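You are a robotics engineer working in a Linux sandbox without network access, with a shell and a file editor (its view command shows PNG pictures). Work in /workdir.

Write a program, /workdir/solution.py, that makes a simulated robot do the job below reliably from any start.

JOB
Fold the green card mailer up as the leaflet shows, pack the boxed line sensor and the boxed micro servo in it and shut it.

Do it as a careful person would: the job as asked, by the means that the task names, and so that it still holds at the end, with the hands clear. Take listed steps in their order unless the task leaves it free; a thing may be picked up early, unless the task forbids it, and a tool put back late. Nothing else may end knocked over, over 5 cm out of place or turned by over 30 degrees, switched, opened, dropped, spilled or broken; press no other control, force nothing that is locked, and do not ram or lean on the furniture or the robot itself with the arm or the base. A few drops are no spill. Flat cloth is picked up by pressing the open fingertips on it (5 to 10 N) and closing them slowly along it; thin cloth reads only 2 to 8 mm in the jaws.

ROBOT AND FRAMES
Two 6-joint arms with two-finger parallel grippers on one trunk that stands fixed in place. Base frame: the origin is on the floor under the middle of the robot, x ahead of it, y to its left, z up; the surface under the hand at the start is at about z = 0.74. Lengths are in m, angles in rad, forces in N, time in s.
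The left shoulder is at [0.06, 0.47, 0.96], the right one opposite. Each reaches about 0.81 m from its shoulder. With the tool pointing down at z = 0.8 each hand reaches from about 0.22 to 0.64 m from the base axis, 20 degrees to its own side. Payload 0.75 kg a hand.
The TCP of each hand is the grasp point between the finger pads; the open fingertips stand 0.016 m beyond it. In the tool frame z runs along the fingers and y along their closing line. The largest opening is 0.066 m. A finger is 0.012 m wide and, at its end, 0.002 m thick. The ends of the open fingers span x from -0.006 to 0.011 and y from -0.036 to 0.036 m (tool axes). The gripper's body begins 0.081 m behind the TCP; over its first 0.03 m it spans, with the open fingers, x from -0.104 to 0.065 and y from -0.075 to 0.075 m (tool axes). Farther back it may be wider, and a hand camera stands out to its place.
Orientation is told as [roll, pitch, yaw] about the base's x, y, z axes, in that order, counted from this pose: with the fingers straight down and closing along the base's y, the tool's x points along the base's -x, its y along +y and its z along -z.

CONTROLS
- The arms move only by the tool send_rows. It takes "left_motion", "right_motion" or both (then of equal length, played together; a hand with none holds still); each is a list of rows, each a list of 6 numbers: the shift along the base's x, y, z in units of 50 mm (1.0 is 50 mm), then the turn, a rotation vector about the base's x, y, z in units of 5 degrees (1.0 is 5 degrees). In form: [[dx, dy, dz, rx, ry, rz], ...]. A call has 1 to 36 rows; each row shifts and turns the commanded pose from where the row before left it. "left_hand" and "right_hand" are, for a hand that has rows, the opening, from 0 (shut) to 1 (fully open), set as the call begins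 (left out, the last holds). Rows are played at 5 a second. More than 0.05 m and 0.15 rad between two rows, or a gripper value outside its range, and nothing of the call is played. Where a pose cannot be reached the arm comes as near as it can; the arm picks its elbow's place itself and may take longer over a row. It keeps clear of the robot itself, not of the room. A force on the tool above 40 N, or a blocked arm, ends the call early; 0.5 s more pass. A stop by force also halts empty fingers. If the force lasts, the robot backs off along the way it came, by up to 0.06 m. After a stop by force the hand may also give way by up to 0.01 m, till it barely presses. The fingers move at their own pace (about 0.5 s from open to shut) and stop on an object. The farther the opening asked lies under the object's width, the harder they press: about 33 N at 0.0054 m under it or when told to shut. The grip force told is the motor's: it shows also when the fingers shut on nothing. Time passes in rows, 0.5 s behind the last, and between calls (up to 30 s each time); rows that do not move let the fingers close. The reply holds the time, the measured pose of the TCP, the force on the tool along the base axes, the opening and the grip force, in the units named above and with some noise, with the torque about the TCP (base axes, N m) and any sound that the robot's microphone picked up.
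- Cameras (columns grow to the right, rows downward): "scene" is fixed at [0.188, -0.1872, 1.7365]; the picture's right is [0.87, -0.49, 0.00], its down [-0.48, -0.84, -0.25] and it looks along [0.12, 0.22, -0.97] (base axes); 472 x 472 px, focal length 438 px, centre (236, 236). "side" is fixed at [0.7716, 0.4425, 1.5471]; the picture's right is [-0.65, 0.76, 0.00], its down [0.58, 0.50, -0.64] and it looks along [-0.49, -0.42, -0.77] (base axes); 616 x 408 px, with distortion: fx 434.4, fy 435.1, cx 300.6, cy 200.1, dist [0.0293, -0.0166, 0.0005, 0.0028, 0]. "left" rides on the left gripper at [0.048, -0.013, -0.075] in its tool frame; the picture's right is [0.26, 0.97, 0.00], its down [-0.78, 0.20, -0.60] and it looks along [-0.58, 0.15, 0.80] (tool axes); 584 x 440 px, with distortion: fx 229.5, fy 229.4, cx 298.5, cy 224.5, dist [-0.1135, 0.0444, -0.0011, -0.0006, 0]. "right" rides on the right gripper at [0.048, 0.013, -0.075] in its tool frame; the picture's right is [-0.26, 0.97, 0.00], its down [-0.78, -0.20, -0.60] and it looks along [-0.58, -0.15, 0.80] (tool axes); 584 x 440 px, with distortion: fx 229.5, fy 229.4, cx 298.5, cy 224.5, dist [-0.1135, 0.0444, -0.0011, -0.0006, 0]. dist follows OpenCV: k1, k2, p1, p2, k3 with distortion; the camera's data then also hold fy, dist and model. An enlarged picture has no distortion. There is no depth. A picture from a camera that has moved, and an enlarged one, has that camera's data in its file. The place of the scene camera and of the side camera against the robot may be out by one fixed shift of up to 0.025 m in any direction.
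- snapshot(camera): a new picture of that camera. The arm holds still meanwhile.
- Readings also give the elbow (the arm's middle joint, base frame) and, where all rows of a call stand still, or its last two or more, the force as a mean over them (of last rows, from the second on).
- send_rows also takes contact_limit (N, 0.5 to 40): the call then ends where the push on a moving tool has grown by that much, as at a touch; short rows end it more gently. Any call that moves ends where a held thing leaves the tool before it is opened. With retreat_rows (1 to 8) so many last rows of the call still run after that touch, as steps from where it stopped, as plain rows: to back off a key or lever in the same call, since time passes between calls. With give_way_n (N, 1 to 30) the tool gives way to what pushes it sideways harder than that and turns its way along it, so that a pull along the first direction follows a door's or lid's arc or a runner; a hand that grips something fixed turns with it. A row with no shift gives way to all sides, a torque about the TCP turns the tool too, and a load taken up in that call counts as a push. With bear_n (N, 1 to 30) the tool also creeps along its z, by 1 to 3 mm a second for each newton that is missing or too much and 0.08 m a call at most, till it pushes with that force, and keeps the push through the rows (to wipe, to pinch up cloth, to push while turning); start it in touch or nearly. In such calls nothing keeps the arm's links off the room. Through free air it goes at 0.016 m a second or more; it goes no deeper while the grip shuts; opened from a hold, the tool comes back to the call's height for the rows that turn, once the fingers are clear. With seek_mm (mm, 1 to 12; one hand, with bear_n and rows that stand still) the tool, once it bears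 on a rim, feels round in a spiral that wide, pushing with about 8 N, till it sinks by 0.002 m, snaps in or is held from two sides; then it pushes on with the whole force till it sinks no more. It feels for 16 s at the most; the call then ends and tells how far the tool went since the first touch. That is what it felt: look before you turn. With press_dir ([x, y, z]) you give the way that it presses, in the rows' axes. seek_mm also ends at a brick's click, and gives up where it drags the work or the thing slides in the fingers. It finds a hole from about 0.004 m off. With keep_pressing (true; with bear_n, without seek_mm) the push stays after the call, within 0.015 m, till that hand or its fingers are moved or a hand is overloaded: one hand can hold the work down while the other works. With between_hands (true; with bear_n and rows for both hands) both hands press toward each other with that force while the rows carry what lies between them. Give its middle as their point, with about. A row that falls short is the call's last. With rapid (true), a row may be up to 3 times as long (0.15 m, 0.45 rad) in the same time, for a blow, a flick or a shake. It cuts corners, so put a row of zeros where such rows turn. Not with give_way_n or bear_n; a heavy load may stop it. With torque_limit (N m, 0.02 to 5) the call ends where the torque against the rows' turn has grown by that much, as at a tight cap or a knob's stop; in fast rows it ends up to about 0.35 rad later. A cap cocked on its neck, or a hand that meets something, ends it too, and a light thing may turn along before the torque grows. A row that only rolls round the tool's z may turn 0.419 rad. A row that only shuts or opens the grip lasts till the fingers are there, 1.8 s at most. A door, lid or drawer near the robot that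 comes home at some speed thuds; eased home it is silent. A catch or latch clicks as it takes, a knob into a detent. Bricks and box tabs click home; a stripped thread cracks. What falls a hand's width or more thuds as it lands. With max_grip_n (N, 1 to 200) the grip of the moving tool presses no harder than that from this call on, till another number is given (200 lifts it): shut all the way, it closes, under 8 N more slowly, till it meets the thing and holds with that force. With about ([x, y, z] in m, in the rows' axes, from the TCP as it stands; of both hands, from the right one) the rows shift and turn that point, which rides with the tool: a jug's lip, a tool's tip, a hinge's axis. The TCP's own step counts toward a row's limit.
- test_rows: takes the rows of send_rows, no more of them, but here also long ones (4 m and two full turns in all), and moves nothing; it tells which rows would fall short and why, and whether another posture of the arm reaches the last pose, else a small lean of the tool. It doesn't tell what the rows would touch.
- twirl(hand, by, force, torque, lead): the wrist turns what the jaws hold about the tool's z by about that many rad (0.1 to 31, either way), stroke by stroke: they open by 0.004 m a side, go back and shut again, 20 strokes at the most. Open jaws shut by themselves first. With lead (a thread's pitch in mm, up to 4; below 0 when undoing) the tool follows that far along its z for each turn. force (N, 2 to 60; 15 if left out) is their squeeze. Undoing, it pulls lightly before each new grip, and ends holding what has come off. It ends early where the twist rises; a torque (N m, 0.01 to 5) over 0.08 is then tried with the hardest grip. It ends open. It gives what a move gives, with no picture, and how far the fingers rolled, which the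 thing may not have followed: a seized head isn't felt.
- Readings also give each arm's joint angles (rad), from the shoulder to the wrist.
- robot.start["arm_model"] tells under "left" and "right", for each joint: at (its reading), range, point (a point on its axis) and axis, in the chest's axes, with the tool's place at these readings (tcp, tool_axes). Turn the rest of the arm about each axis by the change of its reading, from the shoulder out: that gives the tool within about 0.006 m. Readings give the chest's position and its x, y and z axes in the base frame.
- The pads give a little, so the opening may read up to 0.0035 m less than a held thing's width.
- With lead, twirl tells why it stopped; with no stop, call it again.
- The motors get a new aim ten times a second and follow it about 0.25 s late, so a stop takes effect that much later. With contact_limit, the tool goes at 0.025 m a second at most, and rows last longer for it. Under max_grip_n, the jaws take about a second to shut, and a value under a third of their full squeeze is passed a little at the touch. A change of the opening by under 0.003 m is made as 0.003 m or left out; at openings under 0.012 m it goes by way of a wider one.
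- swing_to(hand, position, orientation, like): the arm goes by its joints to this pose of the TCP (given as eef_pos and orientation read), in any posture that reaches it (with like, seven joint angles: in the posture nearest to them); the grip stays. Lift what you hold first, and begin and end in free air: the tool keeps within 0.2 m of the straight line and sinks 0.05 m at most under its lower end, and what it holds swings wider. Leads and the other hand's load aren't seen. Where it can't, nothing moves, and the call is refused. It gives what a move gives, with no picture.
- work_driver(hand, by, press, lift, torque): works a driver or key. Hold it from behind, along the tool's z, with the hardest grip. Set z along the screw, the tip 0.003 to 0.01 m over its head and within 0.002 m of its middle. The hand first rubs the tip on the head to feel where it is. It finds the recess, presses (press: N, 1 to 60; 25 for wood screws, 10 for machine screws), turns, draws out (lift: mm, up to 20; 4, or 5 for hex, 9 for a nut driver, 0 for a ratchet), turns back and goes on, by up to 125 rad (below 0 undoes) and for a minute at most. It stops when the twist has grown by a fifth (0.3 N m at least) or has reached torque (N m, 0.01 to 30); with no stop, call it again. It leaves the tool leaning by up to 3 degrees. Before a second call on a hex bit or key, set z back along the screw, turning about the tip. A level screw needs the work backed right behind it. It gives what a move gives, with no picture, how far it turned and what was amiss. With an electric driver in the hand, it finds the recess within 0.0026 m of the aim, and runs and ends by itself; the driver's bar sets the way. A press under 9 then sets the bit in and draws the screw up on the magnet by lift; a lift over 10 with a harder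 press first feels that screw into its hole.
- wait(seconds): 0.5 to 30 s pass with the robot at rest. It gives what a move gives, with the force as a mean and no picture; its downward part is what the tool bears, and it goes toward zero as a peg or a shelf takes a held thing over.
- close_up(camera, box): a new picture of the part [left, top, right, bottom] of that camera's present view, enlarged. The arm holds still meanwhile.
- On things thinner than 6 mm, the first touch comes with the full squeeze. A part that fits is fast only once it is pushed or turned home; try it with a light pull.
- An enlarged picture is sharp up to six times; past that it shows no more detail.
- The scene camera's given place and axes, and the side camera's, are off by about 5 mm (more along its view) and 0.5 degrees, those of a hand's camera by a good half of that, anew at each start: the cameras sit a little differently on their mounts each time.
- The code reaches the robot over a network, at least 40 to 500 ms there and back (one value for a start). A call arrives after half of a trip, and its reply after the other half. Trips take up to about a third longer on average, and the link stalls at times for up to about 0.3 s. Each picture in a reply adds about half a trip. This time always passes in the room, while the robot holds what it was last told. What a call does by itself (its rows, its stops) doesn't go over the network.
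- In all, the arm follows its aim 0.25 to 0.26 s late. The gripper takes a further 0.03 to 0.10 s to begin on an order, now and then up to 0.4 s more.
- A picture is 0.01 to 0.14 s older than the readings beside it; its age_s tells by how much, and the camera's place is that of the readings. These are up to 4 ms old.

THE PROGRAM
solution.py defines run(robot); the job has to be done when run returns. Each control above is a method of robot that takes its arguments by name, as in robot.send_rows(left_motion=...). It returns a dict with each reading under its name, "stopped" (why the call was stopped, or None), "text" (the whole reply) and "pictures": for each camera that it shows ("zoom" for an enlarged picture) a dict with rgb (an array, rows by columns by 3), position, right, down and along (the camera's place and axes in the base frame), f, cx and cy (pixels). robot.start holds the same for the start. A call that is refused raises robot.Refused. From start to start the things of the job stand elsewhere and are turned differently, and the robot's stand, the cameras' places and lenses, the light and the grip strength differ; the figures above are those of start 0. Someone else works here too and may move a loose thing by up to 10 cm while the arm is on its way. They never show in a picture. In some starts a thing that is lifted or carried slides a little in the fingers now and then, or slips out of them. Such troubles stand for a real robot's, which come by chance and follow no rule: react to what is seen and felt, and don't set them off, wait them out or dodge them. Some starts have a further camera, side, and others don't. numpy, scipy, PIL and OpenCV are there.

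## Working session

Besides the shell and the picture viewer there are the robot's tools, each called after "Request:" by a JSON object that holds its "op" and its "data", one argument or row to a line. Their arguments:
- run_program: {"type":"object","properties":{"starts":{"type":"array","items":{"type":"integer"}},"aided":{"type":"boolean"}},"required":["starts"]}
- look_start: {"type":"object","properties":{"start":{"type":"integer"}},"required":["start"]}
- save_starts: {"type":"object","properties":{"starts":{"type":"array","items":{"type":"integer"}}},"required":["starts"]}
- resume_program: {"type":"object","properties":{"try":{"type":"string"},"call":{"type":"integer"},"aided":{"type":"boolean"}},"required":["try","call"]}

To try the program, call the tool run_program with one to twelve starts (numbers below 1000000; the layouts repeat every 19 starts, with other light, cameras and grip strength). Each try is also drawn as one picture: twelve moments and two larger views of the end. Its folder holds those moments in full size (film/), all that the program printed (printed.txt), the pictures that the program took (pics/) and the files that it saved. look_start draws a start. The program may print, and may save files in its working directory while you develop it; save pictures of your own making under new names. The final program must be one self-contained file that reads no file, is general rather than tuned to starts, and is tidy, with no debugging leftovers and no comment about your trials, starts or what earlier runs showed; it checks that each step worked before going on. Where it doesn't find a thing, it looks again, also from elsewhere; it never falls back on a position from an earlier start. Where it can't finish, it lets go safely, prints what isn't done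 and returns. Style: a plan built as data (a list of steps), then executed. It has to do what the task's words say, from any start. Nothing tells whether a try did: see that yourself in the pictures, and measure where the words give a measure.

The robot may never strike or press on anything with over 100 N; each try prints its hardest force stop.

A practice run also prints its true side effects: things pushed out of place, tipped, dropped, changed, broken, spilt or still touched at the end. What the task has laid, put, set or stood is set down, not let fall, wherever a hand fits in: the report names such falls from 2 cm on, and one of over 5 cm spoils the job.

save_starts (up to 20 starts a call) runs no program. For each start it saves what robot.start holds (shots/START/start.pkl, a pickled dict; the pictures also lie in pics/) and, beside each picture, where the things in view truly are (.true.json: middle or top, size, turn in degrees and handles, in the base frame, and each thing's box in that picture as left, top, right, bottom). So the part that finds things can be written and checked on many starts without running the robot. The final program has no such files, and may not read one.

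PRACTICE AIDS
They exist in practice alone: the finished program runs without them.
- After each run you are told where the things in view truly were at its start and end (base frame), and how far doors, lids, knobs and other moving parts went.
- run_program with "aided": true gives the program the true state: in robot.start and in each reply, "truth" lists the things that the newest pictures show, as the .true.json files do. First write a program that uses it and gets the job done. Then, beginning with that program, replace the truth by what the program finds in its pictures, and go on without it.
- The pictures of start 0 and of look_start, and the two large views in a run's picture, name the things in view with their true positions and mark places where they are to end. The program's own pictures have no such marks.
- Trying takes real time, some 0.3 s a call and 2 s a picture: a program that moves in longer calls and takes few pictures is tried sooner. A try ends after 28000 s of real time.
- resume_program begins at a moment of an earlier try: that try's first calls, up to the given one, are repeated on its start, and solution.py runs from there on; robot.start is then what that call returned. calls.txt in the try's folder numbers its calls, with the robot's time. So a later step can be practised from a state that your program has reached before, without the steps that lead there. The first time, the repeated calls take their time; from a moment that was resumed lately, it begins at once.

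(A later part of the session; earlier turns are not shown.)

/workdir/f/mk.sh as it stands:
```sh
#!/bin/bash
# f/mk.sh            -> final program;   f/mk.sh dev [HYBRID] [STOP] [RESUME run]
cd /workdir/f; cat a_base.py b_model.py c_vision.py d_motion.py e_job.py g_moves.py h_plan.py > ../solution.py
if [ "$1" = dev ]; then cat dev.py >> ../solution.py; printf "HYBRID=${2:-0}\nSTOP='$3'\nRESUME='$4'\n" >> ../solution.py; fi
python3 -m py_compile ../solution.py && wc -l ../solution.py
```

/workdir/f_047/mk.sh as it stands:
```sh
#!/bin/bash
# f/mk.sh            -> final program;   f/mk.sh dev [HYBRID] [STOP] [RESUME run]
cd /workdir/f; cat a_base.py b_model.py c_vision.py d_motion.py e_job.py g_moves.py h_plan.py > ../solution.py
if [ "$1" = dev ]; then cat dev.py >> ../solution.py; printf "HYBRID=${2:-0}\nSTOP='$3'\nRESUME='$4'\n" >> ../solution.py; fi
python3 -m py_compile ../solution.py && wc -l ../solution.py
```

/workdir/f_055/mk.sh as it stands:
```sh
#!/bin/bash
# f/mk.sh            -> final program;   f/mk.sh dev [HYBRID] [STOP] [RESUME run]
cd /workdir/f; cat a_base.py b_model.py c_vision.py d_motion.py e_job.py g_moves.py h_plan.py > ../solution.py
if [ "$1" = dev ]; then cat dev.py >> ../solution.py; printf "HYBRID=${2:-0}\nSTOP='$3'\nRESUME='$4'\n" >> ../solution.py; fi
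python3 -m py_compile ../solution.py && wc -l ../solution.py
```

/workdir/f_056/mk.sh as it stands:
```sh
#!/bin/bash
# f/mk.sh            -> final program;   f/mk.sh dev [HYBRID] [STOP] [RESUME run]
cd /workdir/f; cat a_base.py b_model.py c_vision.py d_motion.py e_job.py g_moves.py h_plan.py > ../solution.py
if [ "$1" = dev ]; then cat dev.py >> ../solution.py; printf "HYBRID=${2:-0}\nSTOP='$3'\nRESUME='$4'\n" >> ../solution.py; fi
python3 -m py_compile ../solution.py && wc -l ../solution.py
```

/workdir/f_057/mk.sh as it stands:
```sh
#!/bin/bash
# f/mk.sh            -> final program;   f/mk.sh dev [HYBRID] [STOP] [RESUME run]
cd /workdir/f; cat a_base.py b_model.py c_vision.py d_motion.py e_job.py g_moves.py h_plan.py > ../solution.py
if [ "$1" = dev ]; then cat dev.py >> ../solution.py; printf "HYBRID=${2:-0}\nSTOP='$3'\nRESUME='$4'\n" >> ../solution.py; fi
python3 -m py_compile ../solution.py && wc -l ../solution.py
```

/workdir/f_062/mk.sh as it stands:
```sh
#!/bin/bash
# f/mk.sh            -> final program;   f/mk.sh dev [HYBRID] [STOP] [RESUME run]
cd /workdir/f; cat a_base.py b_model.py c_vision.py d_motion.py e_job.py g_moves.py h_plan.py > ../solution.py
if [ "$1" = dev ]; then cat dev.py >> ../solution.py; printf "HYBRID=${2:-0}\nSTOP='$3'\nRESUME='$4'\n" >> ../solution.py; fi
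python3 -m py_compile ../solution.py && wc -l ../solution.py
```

```bash
cd /workdir; sed -n 1,330p f/g_moves.py
```

```text
# ---------------------------------------------------------------------------------------------------- manoeuvres

FRONT_HINGE, BACK_HINGE = np.array([-54, 0, HALF_CARD]), np.array([54.1, 0, HALF_CARD])
SIDE_HINGE, WALL_HEIGHT, LID_LENGTH = np.array([0, 93.3, HALF_CARD]), 59, 104.4
ON_FLAP = leaning(0, -33, 180)
ON_FLOOR = leaning(-14, -17, 270)
INTO_TRAY = leaning(-14, 0, 270)


def pad(point, axes, finger, gap, push=(0, 0, 0)):
    """The waypoint that puts the tip of one finger (+1 or -1 along the tool's y) at the point."""
    return Waypoint(np.array(point, float) - finger * gap / 2 * axes[:, 1], axes, push)


def on_arc(hinge, flat, angle, radius, behind=0.0, raised=Z):
    """A point just behind a panel that has turned from the direction flat towards raised, and its direction."""
    c, s = cos_sin(angle)
    return hinge + radius * (c * flat + s * raised) + behind * (s * flat - c * raised), c * flat + s * raised


def sweep(waypoint_at, start, end, count=4):
    return [waypoint_at(*values) for values in np.linspace(start, end, count + 1)[1:]]


def pin(u, v, axes, force):
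    """Set the fingertips on flat card, then press."""
    return [((u, v, 5), axes), ((u, v, 5), axes, (0, 0, -force))]


def raise_wing(site):
    """Roll a wing up by friction on one finger pad, to get a handle on the blank."""
    hinge, length, force = np.array([177, 81.85, HALF_CARD]), 50.45, (10, 12, 8)[site.attempt % 3]
    axes, on_lid, start = leaning(0, 14, 90), leaning(-25, -22, 90), max(site.bend('wing'), 0)
    edge, outward = on_arc(hinge, V, start, length, 1.5 if start < 8 else 5)

    def beside(out, up, push=(0, 0, 0)):
        return pad(edge + out * V + up * Z, axes, 1, FULL_GAP, push)

    def rolled(angle, squeeze, dip=0):
        point, direction = on_arc(hinge, V, angle, length - 0.6 * dip, 1.2 if start < 8 else 4)
        return pad(point, leaning(-dip, 14, 90), 1, FULL_GAP, -squeeze * direction)

    site.approach([beside(3, 87)], [((174, -45, 80), on_lid)], FULL_GAP, 0)
    site.move(100, [beside(3, 15)], [((174, -45, 18), on_lid)], trim=True, rest=1)
    site.move(100, [beside(3, 7)], [((174, -45, 10), on_lid)], trim=True, rest=1)
    site.move(30, [beside(3, 0, -4 * Z * (start < 8))], pin(174, -45, on_lid, 24), rest=1)
    braced = ((174, -45, 5), on_lid, (0, force / 2, -24))
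    site.move(20, [beside(0, 0, -force * outward - 2 * Z)], [braced], rest=1)
    lift = [rolled(angle, force) for angle in range(10, 51, 10) if angle > start]
    site.move(40, lift + [rolled(62, 7, 3), rolled(75, 4, 6), rolled(90, 2, 8), rolled(104, 0.5, 10)],
              [braced] * len(lift) + pin(174, -45, on_lid, 20)[1:], rest=1)
    site.move(100, [pad((174, 100, 58), axes, 1, FULL_GAP), pad((160, 130, 66), axes, 1, FULL_GAP),
                    ((130, 180, 110), axes)],
              [((174, -45, 8), on_lid), ((174, -45, 50), on_lid), ((150, -90, 90), on_lid)])


def on_wing(front, back, wing, slew=0, depth=28):
    """The hand on the wing, with the blank turned up about the front crease and the lid about the back crease."""
    point, axes = on_panel('left wing', {'back': back, 'left wing': wing}, (180, 81.85 + depth, 0),
                           turn(Z, -slew) @ frame(-V, Z))
    tilt = turn(V, -front)
    return Waypoint(FRONT_HINGE + tilt @ (point - FRONT_HINGE), tilt @ axes)


def cranking(hinge, front, back, wing, slew, pull, drive):
    tip, axes, _ = on_wing(front, back, wing, slew)
    outward = unit((tip - hinge) * (1, 0, 1))
    return Waypoint(tip, axes, pull * outward + drive * np.cross(outward, V))


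def crease_walls(site):
    """With the wing as a handle, crank the blank about the front crease and then about the back crease."""
    wing, on_front, on_base = min(44, site.bend('wing')), leaning(0, -40, 180), leaning(-28, -14, 180)
    front, back = partial(cranking, FRONT_HINGE), partial(cranking, BACK_HINGE, 0)
    far = on_wing(0, 0, wing, 0, 90)
    site.approach([far._replace(tip=far.tip + 20 * Z)], [((-76, -60, 110), on_front), ((-76, 0, 45), on_front)], 27, 0)
    site.move(150, [on_wing(0, 0, wing, 0, 66)], [((-76, 0, 14), on_front)], trim=True, rest=1)
    site.move(60, [on_wing(0, 0, wing)], pin(-76, 0, on_front, 17), rest=1)
    site.move(100, [on_wing(0, 0, wing)], gap=0, rest=3)
    if not 0.5 < site.arm.gap < 5:
        raise Setback('the wing is not between the fingers')
    site.move(100, sweep(front, (0, 0, wing, 0, 0, 0), (25, 12, 25, 0, 2, 1)))
    site.move(150, sweep(front, (25, 12, 25, 0, 2, 1), (70, 10, 15, 0, 3, 1)), rest=2)
    site.move(150, sweep(front, (70, 10, 15, 0, 3, 1), (30, 8, 25, 0, 0, 0)))
    site.move(100, [on_wing(30, 8, 25)] * 2 + sweep(on_wing, (30, 8, 25), (0, 8, 30), 3),
              [((-76, 0, 8), on_front), ((-76, -15, 50), on_front), ((-50, -30, 60), leaning(-8, -8, 180)),
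               ((-18, -40, 50), on_base), ((-18, -40, 14), on_base)], rest=1)
    site.move(50, hold=pin(-18, -40, on_base, 24), rest=1)
    site.move(100, sweep(back, (8, 30, 0, 0, 0), (28, 25, 4, 3, 1.5), 2)
              + sweep(back, (28, 25, 4, 3, 1.5), (55, 18, 10, 3, 1), 3))
    site.move(100, sweep(back, (55, 18, 10, 3, 1), (110, 10, 24, 2, 1.2), 5), rest=1)
    site.move(100, sweep(back, (110, 10, 24, 2, 1.2), (110, -20, 24, 2, 1.2), 3), rest=1)  # straightens the wing again
    site.rig.wait(3)
    site.move(120, sweep(back, (110, -20, 24, 2, 1.2), (95, 3, 20, 1, 0.5), 2)
              + sweep(back, (95, 3, 20, 1, 0.5), (60, 3, 15, 0, 0)))
    site.move(100, [on_wing(0, 60, 3, 15)], gap=33, rest=2)
    site.move(150, [on_wing(0, 60, 3, 15, 80), on_wing(0, 60, 3, 15, 120)],
              [((-18, -40, 10), on_base), ((-25, -70, 70), on_base)])


def behind_lid(angle, radius, v, rise, lean, twist):
    """Shut fingers that reach in from the side and lie against the outside of the back wall or the lid."""
    up = on_arc(0, U, angle - twist, 0)[1]
    out = np.cross(V, up)
    (c, s), (c2, s2) = cos_sin(rise), cos_sin(lean)
    point = on_arc(BACK_HINGE + v * V, U, angle, radius, 3)[0]
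    return Waypoint(point, frame(-(c2 * (c * V + s * up) + s2 * out), -out))


def set_back_wall(site):
    """Push the back wall far past upright and hold it there, so that it springs back to upright."""
    start = np.clip(site.bend('back') - 5, 40, 74)
    pressing = behind_lid(140, 52, 45, 50, 15, 50).axes

    def on_wall(angle, radius, force=0):
        return Waypoint(on_arc(BACK_HINGE + 45 * V, U, angle, radius, 3.5)[0], pressing, -force * (0.3 * U + Z))

    site.approach([behind_lid(start, 125, 215, 26, 7, 0)], [((0, -190, 60), ON_FLAP)], 0, FULL_GAP)
    site.move(150, [behind_lid(start - 2, 115, 165, 26, 7, 0)], [((0, -182, 14), ON_FLAP)], trim=True, rest=1)
    site.move(100, [behind_lid(start - 1, 112, 120, 26, 7, 0), behind_lid(start, 112, 68, 26, 7, 0)],
              pin(0, -182, ON_FLAP, 16), rest=1)
    site.move(100, sweep(behind_lid, (start, 112, 68, 26, 7, 0), (105, 110, 50, 35, 20, 15), 5)
              + sweep(behind_lid, (105, 110, 50, 35, 20, 15), (128, 105, 45, 45, 15, 35), 3), rest=1)
    site.move(80, [on_wall(131, 80), on_wall(135, 52, 2)], rest=1)
    site.move(40, [on_wall(142, 52, 6), on_wall(152, 52, 14)], rest=2)
    site.rig.wait(12)
    site.move(100, [on_wall(138, 52, 2), on_wall(128, 75), behind_lid(112, 105, 50, 38, 20, 20)]
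              + sweep(behind_lid, (112, 105, 50, 38, 20, 20), (76, 105, 55, 25, 12, 0), 3))
    site.move(150, [behind_lid(76, 105, 170, 25, 12, 0), behind_lid(76, 115, 215, 25, 12, 0)],
              [((0, -182, 8), ON_FLAP), ((0, -190, 60), ON_FLAP)])


def set_front_wall(site):
    """The same for the front wall, with the pad of one finger."""
    gap, v, upright, start, on_flap = 50, -55, leaning(0, 12, 180), site.bend('front'), leaning(0, -40, 180)
    before = np.array([-62 - WALL_HEIGHT * cos_sin(start)[0], v, 12 if start < 50 else 30])

    def on_wall(angle, du, down=0, inward=0, radius=50):
        point = on_arc(FRONT_HINGE + v * V, -U, angle, radius, 1.5)[0]
        return pad(point, leaning(du, 16, 180), 1, gap, (inward, 0, -down))

    site.approach([((-50, 150, 130), leaning(0, 20, 180)), pad(before * (1, 1, 0) + (0, 40, 95), upright, 1, gap)],
                  [((0, -180, 60), on_flap)], gap, FULL_GAP)
    site.move(100, [pad(before + 45 * Z, upright, 1, gap)], [((0, -166, 14), on_flap)], trim=True, rest=1)
    site.move(100, [pad(before + 20 * Z, upright, 1, gap), pad(before, upright, 1, gap)],
              pin(0, -166, on_flap, 18), rest=1)
    rising = [before + 9 * U, (-95, v, 26), (-78, v, 42)] if start < 50 else []
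    site.move(50, [pad(point, upright, 1, gap) for point in rising] + [on_wall(90, -8, 0, 2.5)], rest=1)
    site.job.follow({'front': 85})
    site.move(50, [on_wall(110, -12, 1, 2.5), on_wall(130, -16, 2.5, 2), on_wall(142, -20, 6, 2),
                   on_wall(152, -20, 14, 4)], rest=2)
    site.rig.wait(12)
    site.move(100, sweep(on_wall, (150, -20), (80, -8))
              + [on_wall(82, -8, radius=90), ((-70, 40, 120), leaning(-11, 16, 180))],
              pin(0, -166, on_flap, 18)[1:] * 4 + [((0, -166, 8), on_flap), ((-15, -205, 70), on_flap)])


def set_ear(end, site):
    """Bend an ear far inwards with the slanted fingertips, low down so that its wall stays upright."""
    name, sign, on_floor = f'left {end} ear', 1 if end == 'back' else -1, INTO_TRAY
    angles = (-62, -25, 10, 45, 75, 100, 125, 150)
    leans = (-10, -12, -18, -25, -31, -31, -31, -31) if end == 'back' else (-4, -9, -12, -10, -6, -2, 2, 4)

    def on_ear(angle, force=0.0):
        slant = np.interp(angle, (-25, 45), (54, 48)) if end == 'back' else 48
        axes = leaning(np.interp(angle, angles, leans), slant, 30)
        wall = np.interp(angle, (75, 150), (88, 84))
        point, panel = on_panel(name, {end: wall, name: angle}, (sign * 67, 127.9, 0))
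        behind = -panel[:, 2]
        margin = HALF_CARD + 4.85 * abs(behind @ axes[:, 0]) + 1.3 * abs(behind @ axes[:, 1])
        return Waypoint(point + margin * behind, axes, -force * behind)

    start = np.clip(site.bend(f'{end} ear') - 30, -62, 50)
    first = on_ear(start)
    clear = first.tip + (20, 3, 0) if end == 'back' else first.tip + (-5, 10, 0)
    outside = clear + (sign * 8, 45, 8)
    site.approach([(outside + (0, 25, 50), first.axes)],
                  [((-30, -170, 130), leaning(-10, -10, 240)), ((-12, -35, 90), on_floor)], 0, 50)
    site.move(120, [(outside, first.axes)], [((-2, -35, 14), on_floor)], trim=True, rest=1)
    site.move(60, [(clear, first.axes)], pin(-2, -35, on_floor, 20))
    site.move(60, [first] + [on_ear(angle, 0.7) for angle in angles if angle > start + 10], rest=1)
    site.make_up(on_ear(150, 0.7))
    site.rig.wait(10)
    last = on_ear(98)
    site.move(80, [on_ear(120), last, (last.tip + 35 * V, last.axes)])
    site.move(150, [((0, 150, 40), leaning(-10, 48, 30)), ((-10, 190, 80), leaning(-10, 48, 30))],
              [((-2, -35, 8), on_floor), ((-12, -42, 95), on_floor), ((-28, -100, 150), on_floor)])


def raise_side(site):
    """Get a fingertip under a side flap, lift it upright, and break the crease at the top of the outer wall."""
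    edge, force, axes, steep = 216.9, (6, 8, 5)[site.attempt % 3], leaning(0, 14, 270), leaning(-12, 24, 270)

    def at(v, z, push=(0, 0, 0)):
        return pad((0, v, z), axes, -1, FULL_GAP, push)

    def braced(side_push, down=20):
        return [((0, -33, 5), ON_FLOOR, (0, side_push, -down))]

    def under(angle, radius, inward, drive, du=0, dv=14, gap=FULL_GAP):
        point, direction = on_arc(SIDE_HINGE, V, angle, radius, 1.5)
        return pad(point, leaning(du, dv, 270), -1, gap, drive * np.cross(U, direction) - inward * direction)

    def above_top(angle, drive):
        point, direction = on_arc(SIDE_HINGE + WALL_HEIGHT * Z, V, 90 + angle, 29, 1.5)
        return pad(point, steep, -1, 50, drive * np.cross(U, direction))

    site.approach([((-10, 210, 150), leaning(-5, 10, 280)), at(edge + 3, 57)],
                  [((-20, -170, 170), leaning(-10, -10, 260)), ((-14, -33, 95), ON_FLOOR)], FULL_GAP, 0)
    site.move(100, [at(edge + 3, 15)], [((0, -33, 18), ON_FLOOR)], trim=True, rest=1)
    site.move(100, [at(edge + 3, 7)], [((0, -33, 10), ON_FLOOR)], trim=True, rest=1)
    site.move(30, [at(edge + 3, 0, (0, 0, -4))], pin(0, -33, ON_FLOOR, 20), rest=1)
    site.move(20, [at(edge, 0, (0, -force, -2))], braced(force / 2), rest=1)
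    site.move(20, [at(edge - 1.5, 15, (0, -force, 0))], rest=4)
    site.move(40, [at(edge + 6, 15), at(edge + 5, 5), at(edge + 3, 0, (0, 0, -3))], braced(0), rest=1)
    site.move(20, [at(edge - 4, 0, (0, -2, 0))], braced(2))
    site.move(7, [at(edge - 4, 0, (0, -2, 6))], rest=1)  # lightens the fingertip till it slides under the edge
    site.move(40, [under(5, 121, 2.5, 1), under(15, 120, 2.5, 1.3), under(25, 119, 2, 1.3),
                   under(35, 118, 1, 1)], rest=1)
    site.move(100, [under(50, 112, 0, 0.5, -4), under(65, 104, 0, 0.5, -8, 16), under(80, 95, 0, 1, -12, 20, 60),
                    under(90, 90, 0, 1.5, -12, 24, 50)], gap=50, rest=1)
    site.move(40, [above_top(10, 3), above_top(25, 5)], braced(3), rest=1)
    site.move(40, [above_top(40, 4), above_top(55, 3)], braced(1), rest=1)
    site.move(120, [above_top(20, 0), under(80, 105, 0, 0, -12, 20, 50), under(62, 135, 0, 0, -12, 18, 50),
                    pad((-3, 165, 140), leaning(-14, 18, 270), 1, 48)], braced(0, 16))
    site.move(150, [((-20, 230, 170), leaning(-8, 10, 290))],
              [((0, -33, 8), ON_FLOOR), ((-14, -40, 100), ON_FLOOR), ((-25, -110, 160), ON_FLOOR)])


def roll_side(site):
    """Roll the inner wall over the ears with one finger, then squeeze the double wall between both. The tabs reach
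    their slots only if the ears lie low, so the other hand holds the back wall upright meanwhile."""
    axes, on_lid = INTO_TRAY, leaning(28, -50, 330)
    overhead = [((-20, -170, 170), leaning(-10, -10, 260)), ((-14, -33, 95), ON_FLOOR)]
    round_the_wing = [((10, -210, 170), leaning(0, -40, 320)), ((105, -185, 125), on_lid), ((108, -78, 85), on_lid)]
    outer, curl, clicks = site.bend('outer'), site.bend('top') + site.bend('inner'), site.rig.clicks

    def by_curl(*values):
        return np.interp(curl, (27, 50, 70, 100), values)

    def inner_finger(v, z, dv, gap=48):
        return pad((-3, v, z), leaning(-14, dv, 270 + 0.4 * dv), 1, gap)

    top_crease = on_arc(SIDE_HINGE, V, outer, WALL_HEIGHT)[0]
    _, v, z = on_arc(top_crease, V, outer + curl, by_curl(46, 36, 33, 0))[0]
    z, over, wider = by_curl(z, z, z, 70), by_curl(90, 77, 73, 69), by_curl(0, 0, 4, 16)
    gap = 48 + wider
    site.approach([((-10, 230, 170), leaning(-8, 12, 280)), inner_finger(v + 28, 130, 18, gap)], overhead, gap, 0)
    site.move(150, [inner_finger(v + 28, z, 19, gap)], [((0, -33, 14), ON_FLOOR)], trim=True, rest=1)
    site.move(50, hold=pin(0, -33, ON_FLOOR, 16))
    site.move(70, [inner_finger(v - 10, z + 3, 22, gap), inner_finger(min(108, v - 15), over + 4, 20 + wider / 4, gap),
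                   inner_finger(77 - wider, over, 16 + wider / 2, gap)], rest=1)
    site.move(50, [inner_finger(60 - wider, (over + 68) / 2, 12 + wider / 2, gap)])
    site.move(50, [inner_finger(52, by_curl(68, 68, 66, 56), 7)], gap=48, rest=1)
    site.move(120, hold=[((0, -33, 8), ON_FLOOR), ((-12, -42, 80), ON_FLOOR), ((-15, -100, 140), ON_FLOOR)])
    site.move(200, hold=round_the_wing[:2], by_joints=True)
    site.move(120, hold=round_the_wing[2:], trim=True, rest=1)
    site.move(50, hold=[((62, -78, 85), on_lid)], rest=2)
    site.move(50, [inner_finger(52, 46, 2)], rest=1)
    if site.arm.pose()[0][2] > inner_finger(52, 46, 2).tip[2] + 12:
        raise Setback('the inner wall catches on its way down')
    site.move(50, [inner_finger(58, 28, 0, 38)], gap=38, rest=1)
    site.move(40, [((-3, 82, 26), axes, -Z), ((-3, 83, 12), axes, -3 * Z)], gap=27, rest=2)
    for _ in range(3):
        site.move(50, [((-3, 88, 12), axes, -Z)], gap=0, rest=5)
        if site.arm.gap < 12:
            break
        site.move(50, [((-3, 84, 8), axes, -3 * Z)], gap=24, rest=2)
    site.move(50, [((-3, 88, 12), axes, -Z)], gap=0, rest=3, max_grip_n=5)
    site.move(20, [((-3, 88, 5), axes, -7 * Z)], rest=4)  # strokes the inner wall down, its tabs into the slots
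    site.move(150, hold=round_the_wing[:0:-1])
    site.move(200, hold=round_the_wing[:1] + overhead[:1] + [((-14, -45, 110), ON_FLOOR)], by_joints=True)
    site.move(120, hold=[((0, -40, 14), ON_FLOOR)])
    site.move(50, hold=pin(0, -40, ON_FLOOR, 12))
    for _ in range(2):
        if site.rig.clicks < clicks + 2:  # a longer stroke, from just under the top
            site.move(50, [((-3, 94, 12), axes), ((-3, 95, 46), axes)], gap=20, rest=1, max_grip_n=FULL_GRIP)
            site.move(50, [((-3, 89, 46), axes)], gap=0, rest=5, max_grip_n=5)
            site.move(20, [((-3, 89, 40), axes, -6 * Z), ((-3, 88, 8), axes, -6 * Z)], rest=2)
    site.move(50, [((-3, 90, 12), axes)], gap=30, rest=2, max_grip_n=FULL_GRIP)
    site.move(50, [((-3, 104, 20), leaning(-14, 5, 270))], gap=FULL_GAP, rest=1)
    site.move(100, [((-18, 108, 100), leaning(-14, 8, 270)), ((-20, 170, 150), leaning(-14, 8, 280))])
    site.move(150, hold=[((0, -40, 8), ON_FLOOR), ((-14, -45, 100), ON_FLOOR), ((-25, -110, 160), ON_FLOOR)])


def seat_tabs(site):
    """Press on top of the double wall until its two tabs click into the base."""
    axes = leaning(-14, 6, 0)
    site.approach([((-12, 110, 110), axes)], gap=0)
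    site.move(100, [((-2, 86, 72), axes)], trim=True, rest=1)
    site.move(30, [((0, 86, 62), axes), ((0, 86, 62), axes, -(18 + 2 * site.attempt) * Z)], rest=2)
    site.move(100, [((0, 86, 66), axes), ((-15, 110, 120), axes)])


def grasp_axes(hand, pose):
    """Closing across the part, whichever way round is easier on the wrist."""
    def strain(axes):
        joints = joints_for(hand, np.r_[pose[:2], 90], axes)
        return np.inf if joints is None else abs(joints[5] + 0.9)

    return min((turn(Z, pose[2] + half) @ INTO_TRAY for half in (0, 180)), key=strain)


def pick_up(job, part):
    """Find a part, look at it again from close by, and grip it. Returns the hand and the part's pose."""
    rig, pose = job.rig, job.locate(part)
    hand = 'left' if pose[1] > 0 else 'right'
    for _ in range(3):
        axes = grasp_axes(hand, pose)
        rig.move({hand: [(np.r_[pose[:2], 75] + 62 * axes[:, 0], axes)]}, 220, {hand: FULL_GAP}, rest=1, by_joints=True)
        guess, pose = pose, find_part(rig.look(hand), part, pose, 110, part in job.tumbled)
        if pose is None:
            raise Setback(f'the {part.name} is no longer there')
        if np.linalg.norm((pose - guess)[:2]) < 15:
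            break
    job.parts[part], axes = pose, grasp_axes(hand, pose)
    grip(job, hand, part, np.r_[pose[:2], 0], axes)
    return hand, pose


def grip(job, hand, part, point, axes):
    rig, widths = job.rig, np.array(part.size[1:] if part in job.tumbled else part.size[1])
    rig.move({hand: [(point + 60 * Z, axes), (point + 30 * Z, axes)]}, 120, trim=True, rest=1)
    rig.move({hand: [(point + 6 * Z, axes)]}, 50, rest=1)
    rig.move({hand: [(point + 6 * Z, axes)]}, 50, {hand: 0}, rest=5, max_grip_n=25)
    if np.abs(rig.arms[hand].gap - widths + 1).min() > 3.5:
        raise Setback(f'the {part.name} is not between the fingers')
    job.load = Load(part, hand, rig.arms[hand].gap, point, axes)
```

```bash
cd /workdir; sed -n 331,600p f/g_moves.py; cat f/h_plan.py
```

```text
def put_down(job, point, axes):
    rig, hand, gap = job.rig, job.load.hand, job.load.gap
    rig.move({hand: [(point + 8 * Z, axes, -Z)]}, 60, rest=2, carrying=True)
    job.load = None
    rig.move({hand: [(point + 9 * Z, axes)]}, 60, {hand: gap + 11}, rest=2, max_grip_n=FULL_GRIP)
    rig.move({hand: [(point + 45 * Z, axes)]}, 120)


def put_back(job):
    """After a setback on the way: return a part that is still held to where it was taken from."""
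    part, hand, gap, origin, axes = job.load
    job.tumbled.add(part)
    job.rig.wait(1)
    if job.rig.arms[hand].gap > gap - 4:
        tip, held = job.rig.arms[hand].pose()
        way = [(np.r_[tip[:2], 100], held), (origin + 100 * Z, axes), (origin + 30 * Z, axes)]
        job.rig.move({hand: way}, 80, carrying=True)
        put_down(job, origin - 2 * Z, axes)
    job.load = None


def let_go(job):
    """Get both hands empty and clear, whatever they were doing."""
    for _ in range(3):
        with suppress(Setback):
            if job.load:
                put_back(job)
            return job.withdraw()
    raise GiveUp('the hands cannot be drawn back')


def set_aside(part, site):
    """Carry a part, just above the bench, out of the way of the flaps and the hands."""
    hand, pose = pick_up(site.job, part)
    axes, place = site.rig.arms[hand].pose()[1], np.array([np.clip(pose[0], 370, 400), 375 * SIGN[hand], 0])
    site.rig.move({hand: [(np.r_[pose[:2], 15], axes), (place + 15 * Z, axes)]}, 100, carrying=True)
    put_down(site.job, place - 3 * Z, axes)
    site.job.locate(part)


def pack(part, site):
    """Lay a part in its half of the tray, lengthwise from front to back."""
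    job, rig = site.job, site.rig
    hand, pose = pick_up(job, part)
    site, v, axes = Site(job, hand, 0), part.berth * SIGN[hand], INTO_TRAY
    gripped = rig.arms[hand].pose()[1]
    rig.move({hand: [(np.r_[pose[:2], 95], gripped)]}, 120, carrying=True)
    site.move(150, [((-15, 160, 100), axes), ((-10, v, 100), axes), ((-2, v, 80), axes)],
              trim=True, rest=1, carrying=True)
    site.move(60, [((-1, v, 40), axes)], carrying=True)
    lay_in_berth(part, site)


def lay_in_berth(part, site):
    v = part.berth * SIGN[site.hand]
    berth = site.place(((-1, v, 0), INTO_TRAY), site.hand)
    put_down(site.job, berth.tip, berth.axes)
    site.move(150, [((-12, v, 100), INTO_TRAY), ((-30, 160, 140), INTO_TRAY)])


def restow(part, site):
    """Move a part that has come to lie askew or in the way to its place in the tray."""
    u, v, yaw = site.job.packed[part] * (1, SIGN[site.hand], SIGN[site.hand])
    axes = leaning(-14, 0, 270 + (yaw + 70) % 180 - 70)
    site.approach([((-30, 160, 140), INTO_TRAY), ((u - 18, v, 100), axes)], gap=part.size[1] + 14)
    spot = site.place(((u, v, 2), axes), site.hand)
    grip(site.job, site.hand, part, spot.tip, spot.axes)
    site.move(50, [((u, v, 30), axes), ((-1, part.berth * SIGN[site.hand], 30), INTO_TRAY)], carrying=True)
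    lay_in_berth(part, site)


def set_wing(site):
    """Push a wing of the upright lid round with one finger, then squeeze it against the lid between both."""
    job, gap, on_floor = site.job, 60, leaning(-14, -14, 270)
    lane = SIGN[site.hand] * job.lane() + 4
    drive = 3 if site.bend('wing') < 45 else 1

    def side_on(slew):
        return turn(Z, slew) @ leaning(0, 54, 0)

    def on_wing_at(angle, slew, force=0.0, u=58, radius=39):
        point, direction = on_arc(np.array([u, 81.85, 112]), V, angle, radius, 1.5, -U)
        return pad(point, side_on(slew), -1, gap, force * np.cross(Z, direction))

    site.approach([((60, 230, 150), side_on(0)), ((110, 210, 125), side_on(0))],
                  [((-40, -190, 150), leaning(-10, -10, 240)), ((-24, lane, 100), on_floor)], gap, 0)
    site.move(120, [pad((100, 165, 112), side_on(0), -1, gap)], [((-2, lane, 28), on_floor)], trim=True, rest=1)
    site.move(50, [on_wing_at(-25, -8, 0, 68)], pin(-2, lane, on_floor, 20))
    site.move(40, [on_wing_at(0, -6, 0.5), on_wing_at(22, 0, drive, 52, 42), on_wing_at(42, 0, drive, 52, 42)], rest=1)
    site.move(60, [on_wing_at(62, 0, 1.5, 52, 41), on_wing_at(80, 0, 1, 54), on_wing_at(100, -4, 1),
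                   on_wing_at(132, -10, 1, 60, 40)], rest=1)
    corner = np.array([55, 49, 112])
    site.move(50, [(corner + (4, 2, 0), side_on(-10))], gap=40, rest=1)
    site.move(50, [(corner, side_on(-10))], gap=23, rest=2)
    site.rig.wait(10)
    site.move(80, [(corner, side_on(-10))], gap=50, rest=1)
    site.move(80, [(corner + (-10, 75, 10), side_on(-10))])
    site.move(150, [((20, 160, 130), side_on(-10)), ((-10, 200, 140), side_on(-10))],
              [((-2, lane, 8), on_floor), ((-26, lane, 95), on_floor), ((-60, -60, 120), on_floor)])


LID_HINGE = on_arc(BACK_HINGE, U, 85, WALL_HEIGHT)[0]
LEDGE, ON_LEDGE = np.array([0, -89.5, 67]), leaning(0, -78, 180)
TO_LEDGE = [((-30, -230, 160), leaning(0, -30, 150)), ((0, -110, 115), ON_LEDGE)]
OFF_LEDGE = [(LEDGE, ON_LEDGE), (LEDGE + 16 * Z, ON_LEDGE), ((0, -130, 115), ON_LEDGE)]


def over_lid(tip_forward):
    return turn(V, -tip_forward) @ leaning(0, np.interp(tip_forward, (0, 30), (31, 8)), 0)


def hold_ledge(site, work):
    """Pin the tray with the edge of the shut fingers on its far side wall, clear of the lid's way."""
    site.move(100, work, [(LEDGE + 26 * Z, ON_LEDGE), (LEDGE + 16 * Z, ON_LEDGE)], trim=True, rest=1)
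    site.move(40, hold=[(LEDGE + 8 * Z, ON_LEDGE)], trim=True, rest=1)
    site.move(25, hold=[(LEDGE, ON_LEDGE), (LEDGE, ON_LEDGE, (0, 0.5, -8))], rest=2)
    if np.abs(site.holding_at() - LEDGE)[1:].max() > 5:
        raise Setback('the fingers miss the top of the side wall')


def crease_tuck(site):
    """Take the tuck flap in the fork of the fingers from above and turn it forwards."""
    fold = site.job.fold
    edge = on_panel('tuck', fold, (271, 0, 0))[0]
    crease = on_panel('tuck', {**fold, 'lid': 87 - fold['back']}, (217.4, 0, 0))[0]

    def fork(angle, radius=12):
        return Waypoint(on_arc(crease, Z, max(angle - 8, 0), radius, 0, -U)[0], over_lid(angle))

    site.approach([((-20, 170, 250), over_lid(15)), (edge + (0, 10, 40), over_lid(0))], TO_LEDGE, 60, 0)
    hold_ledge(site, [(edge + 14 * Z, over_lid(0))])
    site.move(80, [fork(0)])
    site.move(50, [fork(0), fork(12), fork(40)], gap=7, rest=1)
    site.move(60, [fork(65), fork(88)], rest=10)
    site.move(100, [fork(65), fork(44)])
    site.move(100, [fork(44, 70)], gap=24, rest=1)
    site.move(150, [fork(44, 85), ((-20, 150, 240), over_lid(20))], OFF_LEDGE)


def shut_lid(site):
    """Grip the corner of lid and tuck flap, swing it down so that the flap goes in behind the front wall, and press."""
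    gap, wide, bent, opening = 40, 62, 116, min(site.job.lid_gap(), 90)

    def tilt(ajar):
        return np.interp(ajar, (14, 20, 30, 40, 55, 70), (38, 36, 29, 20, 6, 0))

    def on_tuck(angle, radius, force=0.0, lid_give=0):
        axes = over_lid(tilt(opening) + np.interp(angle, (20, 65), (10, 0)))
        fold = {'back': 91 if lid_give else site.bend('back'), 'lid': site.bend('lid') + lid_give, 'tuck': angle}
        point, panel = on_panel('tuck', fold, (217.4 + radius, 0, -HALF_CARD))
        return pad(point - 2 * np.cross(V, axes[:, 1]), axes, -1, wide, force * panel[:, 2])

    def on_corner(ajar, push):
        axes, (corner, along_lid) = over_lid(tilt(ajar)), on_arc(LID_HINGE, -U, ajar, LID_LENGTH)
        along_tuck, across = on_arc(0, -U, ajar - bent, 0)[1], axes[:, 1]
        out_of_lid, out_of_tuck = np.cross(V, along_lid), np.cross(V, along_tuck)
        reach = gap * across - HALF_CARD * (out_of_lid - out_of_tuck)
        down_lid = np.linalg.solve(np.column_stack([-along_lid, -along_tuck])[[0, 2]], reach[[0, 2]])[0]
        return pad(corner - down_lid * along_lid + HALF_CARD * out_of_lid - 2 * np.cross(V, across), axes, 1, gap, push)

    def on_lid(ajar, radius, tip_forward, force):
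        point, along_lid = on_arc(LID_HINGE, -U, ajar, radius, -3.5)
        return pad(point, over_lid(tip_forward), 1, gap, -force * np.cross(V, along_lid))

    def expect(waypoint, leeway, trouble):
        if site.arm.pose()[0][2] > waypoint.tip[2] + leeway:
            site.move(80, [(waypoint.tip + 30 * Z, waypoint.axes), overhead], gap=wide)
            site.move(100, hold=OFF_LEDGE)
            raise Setback(trouble)

    overhead = ((45, 10, 255), over_lid(10))
    site.approach([((-20, 170, 250), over_lid(15)), overhead], TO_LEDGE, wide, 0)
    hold_ledge(site, [on_tuck(10, 50)])
    site.move(50, [on_tuck(38, 43), on_tuck(68, 42, 1.5, 6), on_tuck(88, 41, 2, 7), on_tuck(104, 40, 2, 6)], rest=1)
    corner = on_corner(opening - 5, -2 * Z)
    site.move(50, [corner], gap=gap, rest=1)
    expect(corner, 12, 'the tuck flap does not bend far enough')
    swing = [on_corner(ajar, (np.interp(ajar, (30, 70), (0.5, -1)), 0, -3))
             for ajar in (70, 55, 40, 30, 20, 14) if ajar < max(opening - 8, 15)]
    site.move(50, swing, rest=2)
    expect(swing[-1], 9, 'the lid catches on the way down')
    site.move(50, [on_lid(12, 80, 10, 2)], rest=1)
    site.move(50, [on_lid(6, 84, 3, 2.5), on_lid(0, 86, 0, 6)], rest=1)
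    site.rig.wait(12)
    site.move(80, [((-50, 0, 70), over_lid(0)), ((-50, 40, 130), over_lid(0))], rest=2)
    site.move(100, hold=OFF_LEDGE)


def press_lid(site):
    """Press home a lid that stands a little ajar."""
    axes, (point, _) = over_lid(0), on_arc(LID_HINGE, -U, site.job.lid_gap(), 86, -3.5)
    site.approach([((-30, 150, 170), axes), (point + (0, 20, 50), axes)], gap=0)
    site.move(100, [(point + 15 * Z, axes)], trim=True, rest=1)
    site.move(25, [(point, axes), (on_arc(LID_HINGE, -U, 0, 86, -3.5)[0], axes, -6 * Z)], rest=1)
    site.rig.wait(12)
    if site.arm.pose()[0][2] > WALL_HEIGHT + 11:
        raise GiveUp('something keeps the lid from going home')
    site.move(80, [((-30, 0, 75), axes), ((-40, 50, 130), axes)])


def drag_blank(job, goal):
    """Slide the blank with the fingertips of both hands pressed on panels that lie flat."""
    spots = [(0, 182)]
    if max(job.fold['back'], job.fold['left wing']) < 15:
        spots += [(40, 135), (85, 110), (165, 70)]
    stages = np.linspace(job.pose, goal, 5)

    def track(hand, spot):
        return np.array([turn(Z, pose[2]) @ (spot[0], SIGN[hand] * spot[1], 5) + (*pose[:2], 0) for pose in stages])

    def comfort(pair):
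        left, right = (track(hand, spot) for hand, spot in zip(HANDS, pair))
        x = np.r_[left[:, 0], right[:, 0]]
        return min(x.min() - 270, 540 - x.max(), (left - right)[:, 1].min() - 190, 50) + 0.1 * (pair[0][1] + pair[1][1])

    pair = max(((a, b) for a in spots for b in spots), key=comfort)
    paths = {}
    for hand, spot in zip(HANDS, pair):
        points, axes = track(hand, spot), mirrored((Z, leaning(-6, 25, 0)), hand).axes
        push = 3 * unit(points[-1] - points[0] + 1e-6) - 7 * Z
        paths[hand] = [Waypoint(point, turn(Z, pose[2] - stages[2][2]) @ axes, push)
                       for point, pose in zip(points, stages)]

    def at(stage, height, push=0 * Z):
        return {hand: [(path[stage].tip + height * Z, path[stage].axes, push)] for hand, path in paths.items()}

    job.rig.move(at(0, 75), 200, dict.fromkeys(HANDS, 0), by_joints=True)
    job.glance()
    job.rig.move(at(0, 9), 100, trim=True, rest=1)
    job.rig.move(at(0, 0), 50)
    job.rig.move(at(0, 0, -7 * Z), 50)
    job.rig.move({hand: path[1:] for hand, path in paths.items()}, 50, rest=2)
    job.pose = np.array(goal, float)
    job.rig.move(at(-1, 3), 50)
    job.rig.move(at(-1, 75), 120)


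def carry_tray(job, goal):
    """Slide the tray by its front wall."""
    overhang = np.clip(20 - on_panel('tuck', job.fold, (271, 0, 0))[0][0], 0, 30)
    site, axes = Site(job, None, 0), leaning(-3.5 - overhang / 3, 14, 0)
    point = on_arc(FRONT_HINGE + 22 * V, -U, job.fold['front'], 25)[0]
    above = [((-60 - overhang, 150, 170), axes), (point + (-8 - overhang / 2, 18, 75), axes)]
    site.approach(above, gap=30)
    site.move(100, [(point + (-4, 10, 45), axes)], trim=True, rest=1)
    site.move(80, [(point, axes)])
    site.move(80, [(point, axes)], gap=0, rest=3)
    stages = np.linspace(job.pose, goal, 4)[1:]
    for job.pose in stages:
        site.move(80, [(point + Z, axes)])
    site.move(80, [(point, axes)], gap=30, rest=2)
    site.move(120, above[::-1])


def straighten_front_wall(site):
    """Folding the ears makes the front wall lean in or out. Gripped, it takes the slant of the fingers."""
    carry_tray(site.job, TRAY.mean(0))


# ---------------------------------------------------------------------------------------------------- the plan

Step = namedtuple('Step', 'name hand action done stand outcomes tries', defaults=[None, [], 3])

# Where the mailer has to lie for both arms to reach: the least and the greatest x, y and yaw.
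NEAR = np.array([(330, -6, -1), (358, 24, 10)])
CRANK = np.array([(340, -15, -2), (368, 30, 10)])
NEARER = np.array([(320, -15, -1), (362, 30, 12)])
AHEAD = np.array([(380, -20, -5), (406, 20, 5)])
TRAY = np.array([(374, -24, -5), (406, 24, 5)])
LID = np.array([(364, -18, -5), (399, 18, 5)])


def bent(crease, least):
    return lambda job: job.fold[crease] >= least


def either(*conditions):
    return lambda job: any(condition(job) for condition in conditions)


def every(*conditions):
    return lambda job: all(condition(job) for condition in conditions)


def locked(side):
    return lambda job: side_rolled(job.fold, side)


def raised(side):
    return every(bent(f'{side} outer', 14), lambda job: job.fold[f'{side} top'] + job.fold[f'{side} inner'] > 12)


def packed(part):
    return lambda job: part in job.packed


def out_of_the_way(part):
    return either(packed(part), lambda job: abs(job.parts.get(part, 0 * Z)[1]) > 315, every(*map(raised, HANDS)))


def lid_within(degrees):
    return lambda job: job.lid_gap() <= degrees


def tried(name, times):
    return lambda job: job.tries[name] >= times


def side_wall_steps(side):
    """A wall whose tabs did not click when it was pressed is squeezed anew."""
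    roll, press = f'roll the {side} side wall over', f"click the {side} wall's tabs home"

    def folded(outer, top, inner):
        return {f'{side} outer': outer, f'{side} top': top, f'{side} inner': inner, 'back': 88}

    def clicked(job):
        return job.clicked(side)

    def freshly_rolled(job):
        return side_rolled(job.fold, side) and job.tries[roll] > job.tries[press]

    return [Step(roll, side, roll_side, either(clicked, freshly_rolled), TRAY,
                 [folded(90, 78, 101), folded(52, 48, 62), folded(48, 42, 10)], 5),
            Step(press, side, seat_tabs, clicked, TRAY, [folded(90, 78, 101), folded(52, 48, 62)], 5)]


def packing_steps(part):
    side, move = 'left' if part.berth > 0 else 'right', f'move the {part.name} clear of the flaps'
    stowed = every(packed(part), lambda job: job.stowed(part))
    return [Step(f'pack the {part.name}', side, partial(pack, part), packed(part), TRAY, tries=5),
            Step(move, side, partial(restow, part), either(stowed, tried(move, 3), bent('left wing', 45)), TRAY)]


EARS = [(side, end) for side in HANDS for end in ('back', 'front')]
EARS_BEGUN = either(*[bent(f'{side} {end} ear', 45) for side, end in EARS], *map(locked, HANDS))
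PLAN = [
    *[Step(f'set the {part.name} aside', 'left', partial(set_aside, part), out_of_the_way(part), tries=4)
      for part in (SENSOR, SERVO)],
    Step('raise a wing', 'left', raise_wing, either(bent('left wing', 37), bent('back', 35)), NEAR,
         [{'left wing': 45}], 6),
    Step('crease the front and back walls', 'left', crease_walls, bent('back', 35), CRANK,
         [{'front': 25, 'back': 54, 'left wing': 5}]),
    Step('stand the back wall up', 'left', set_back_wall,
         either(every(bent('back', 76), tried('stand the back wall up', 1)), bent('front', 60)), NEARER,
         [{'back': 92, 'left back ear': -30, 'right back ear': -30}]),
    Step('stand the front wall up', 'left', set_front_wall, either(bent('front', 86), EARS_BEGUN), AHEAD,
         [{'front': 90, 'left front ear': -14, 'right front ear': -14}], 5),
    *[Step(f'turn the {side} {end} ear in', side, partial(set_ear, end),
           either(bent(f'{side} {end} ear', 79), raised(side)), TRAY, [{f'{side} {end} ear': 90}], 4)
      for side, end in EARS],
    Step('straighten the front wall', None, straighten_front_wall,
         either(lambda job: 84 <= job.fold['front'] <= 89.5, *map(locked, HANDS),
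                tried('straighten the front wall', 3)), None, [{'front': 87}]),
    *[Step(f'raise the {side} side wall', side, raise_side, raised(side), TRAY,
           [{f'{side} outer': outer, f'{side} top': top, f'{side} inner': 2} for outer, top in ((47, 21), (21, 46))], 4)
      for side in HANDS],
    *side_wall_steps('left'),
    *side_wall_steps('right'),
    *packing_steps(SERVO),
    *packing_steps(SENSOR),
    *[Step(f'turn the {side} wing in', side, set_wing, either(bent(f'{side} wing', 82), lid_within(60)), TRAY,
           [{f'{side} wing': 89}]) for side in HANDS],
    Step('crease the tuck flap', None, crease_tuck, either(bent('tuck', 28), lid_within(60)), LID, [{'tuck': 40}]),
    Step('shut the lid', None, shut_lid, lid_within(22), LID, [{'lid': 90, 'tuck': 88}, {'lid': 54, 'tuck': 60}]),
    Step('press the lid home', None, press_lid,
         either(lid_within(7), every(lid_within(10), tried('press the lid home', 2))), None, [{'lid': 90}]),
]


def square_up(job, stand, strictly):
    """Bring the mailer to where both arms can do the next step. Tells whether it had to be moved."""
    in_place = (abs(job.pose - stand.mean(0)) <= np.ptp(stand, axis=0) * (0.36 if strictly else 0.5)).all()
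    if in_place or job.lid_gap() < 70:
        return False
    job.tries['square the mailer up'] += 1
    if job.tries['square the mailer up'] > 20:
        raise GiveUp('the mailer does not stay where it is put')
    (carry_tray if job.fold['front'] > 70 else drag_blank)(job, stand.mean(0))
    return True


def execute(job, plan):
    """Carry out the first step that is not done, look at the result, and so on."""
    while step := next((step for step in plan if not step.done(job)), None):
        outcomes, clicks = [], job.rig.clicks
        try:
            attempt = job.tries[step.name]
            if step.stand is None or not square_up(job, step.stand, strictly=attempt > 0):
                if attempt >= step.tries:
                    raise GiveUp(f'could not {step.name}')
                job.tries[step.name] += 1
                outcomes = step.outcomes
                step.action(Site(job, step.hand, attempt))
        except Setback as reason:
            print(f'Setback while trying to {step.name}: {reason}')
            let_go(job)
        job.clicks[step.hand] += job.rig.clicks - clicks
        job.survey(*outcomes)
        job.check_contents()


def run(robot):
    job = Job(robot)
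    try:
        job.calibrate()
        for part in (SENSOR, SERVO):
            job.locate(part)
        job.survey()
        execute(job, PLAN)
        print('The mailer is folded, packed and shut.')
    except (GiveUp, Setback, robot.Refused) as reason:
        print(f'Stopping: {reason}.')
        print('Not done:', '; '.join(step.name for step in PLAN if not step.done(job)))
        try:
            let_go(job)
            job.to_lookout()
        except (GiveUp, Setback, robot.Refused):
            print('The hands could not be drawn back fully.')
```

```bash
cd /workdir; f/mk.sh; awk 'length>120' solution.py | wc -l; grep -n "open(\|truth\|pickle" solution.py
```

```text
1765 ../solution.py
0
```

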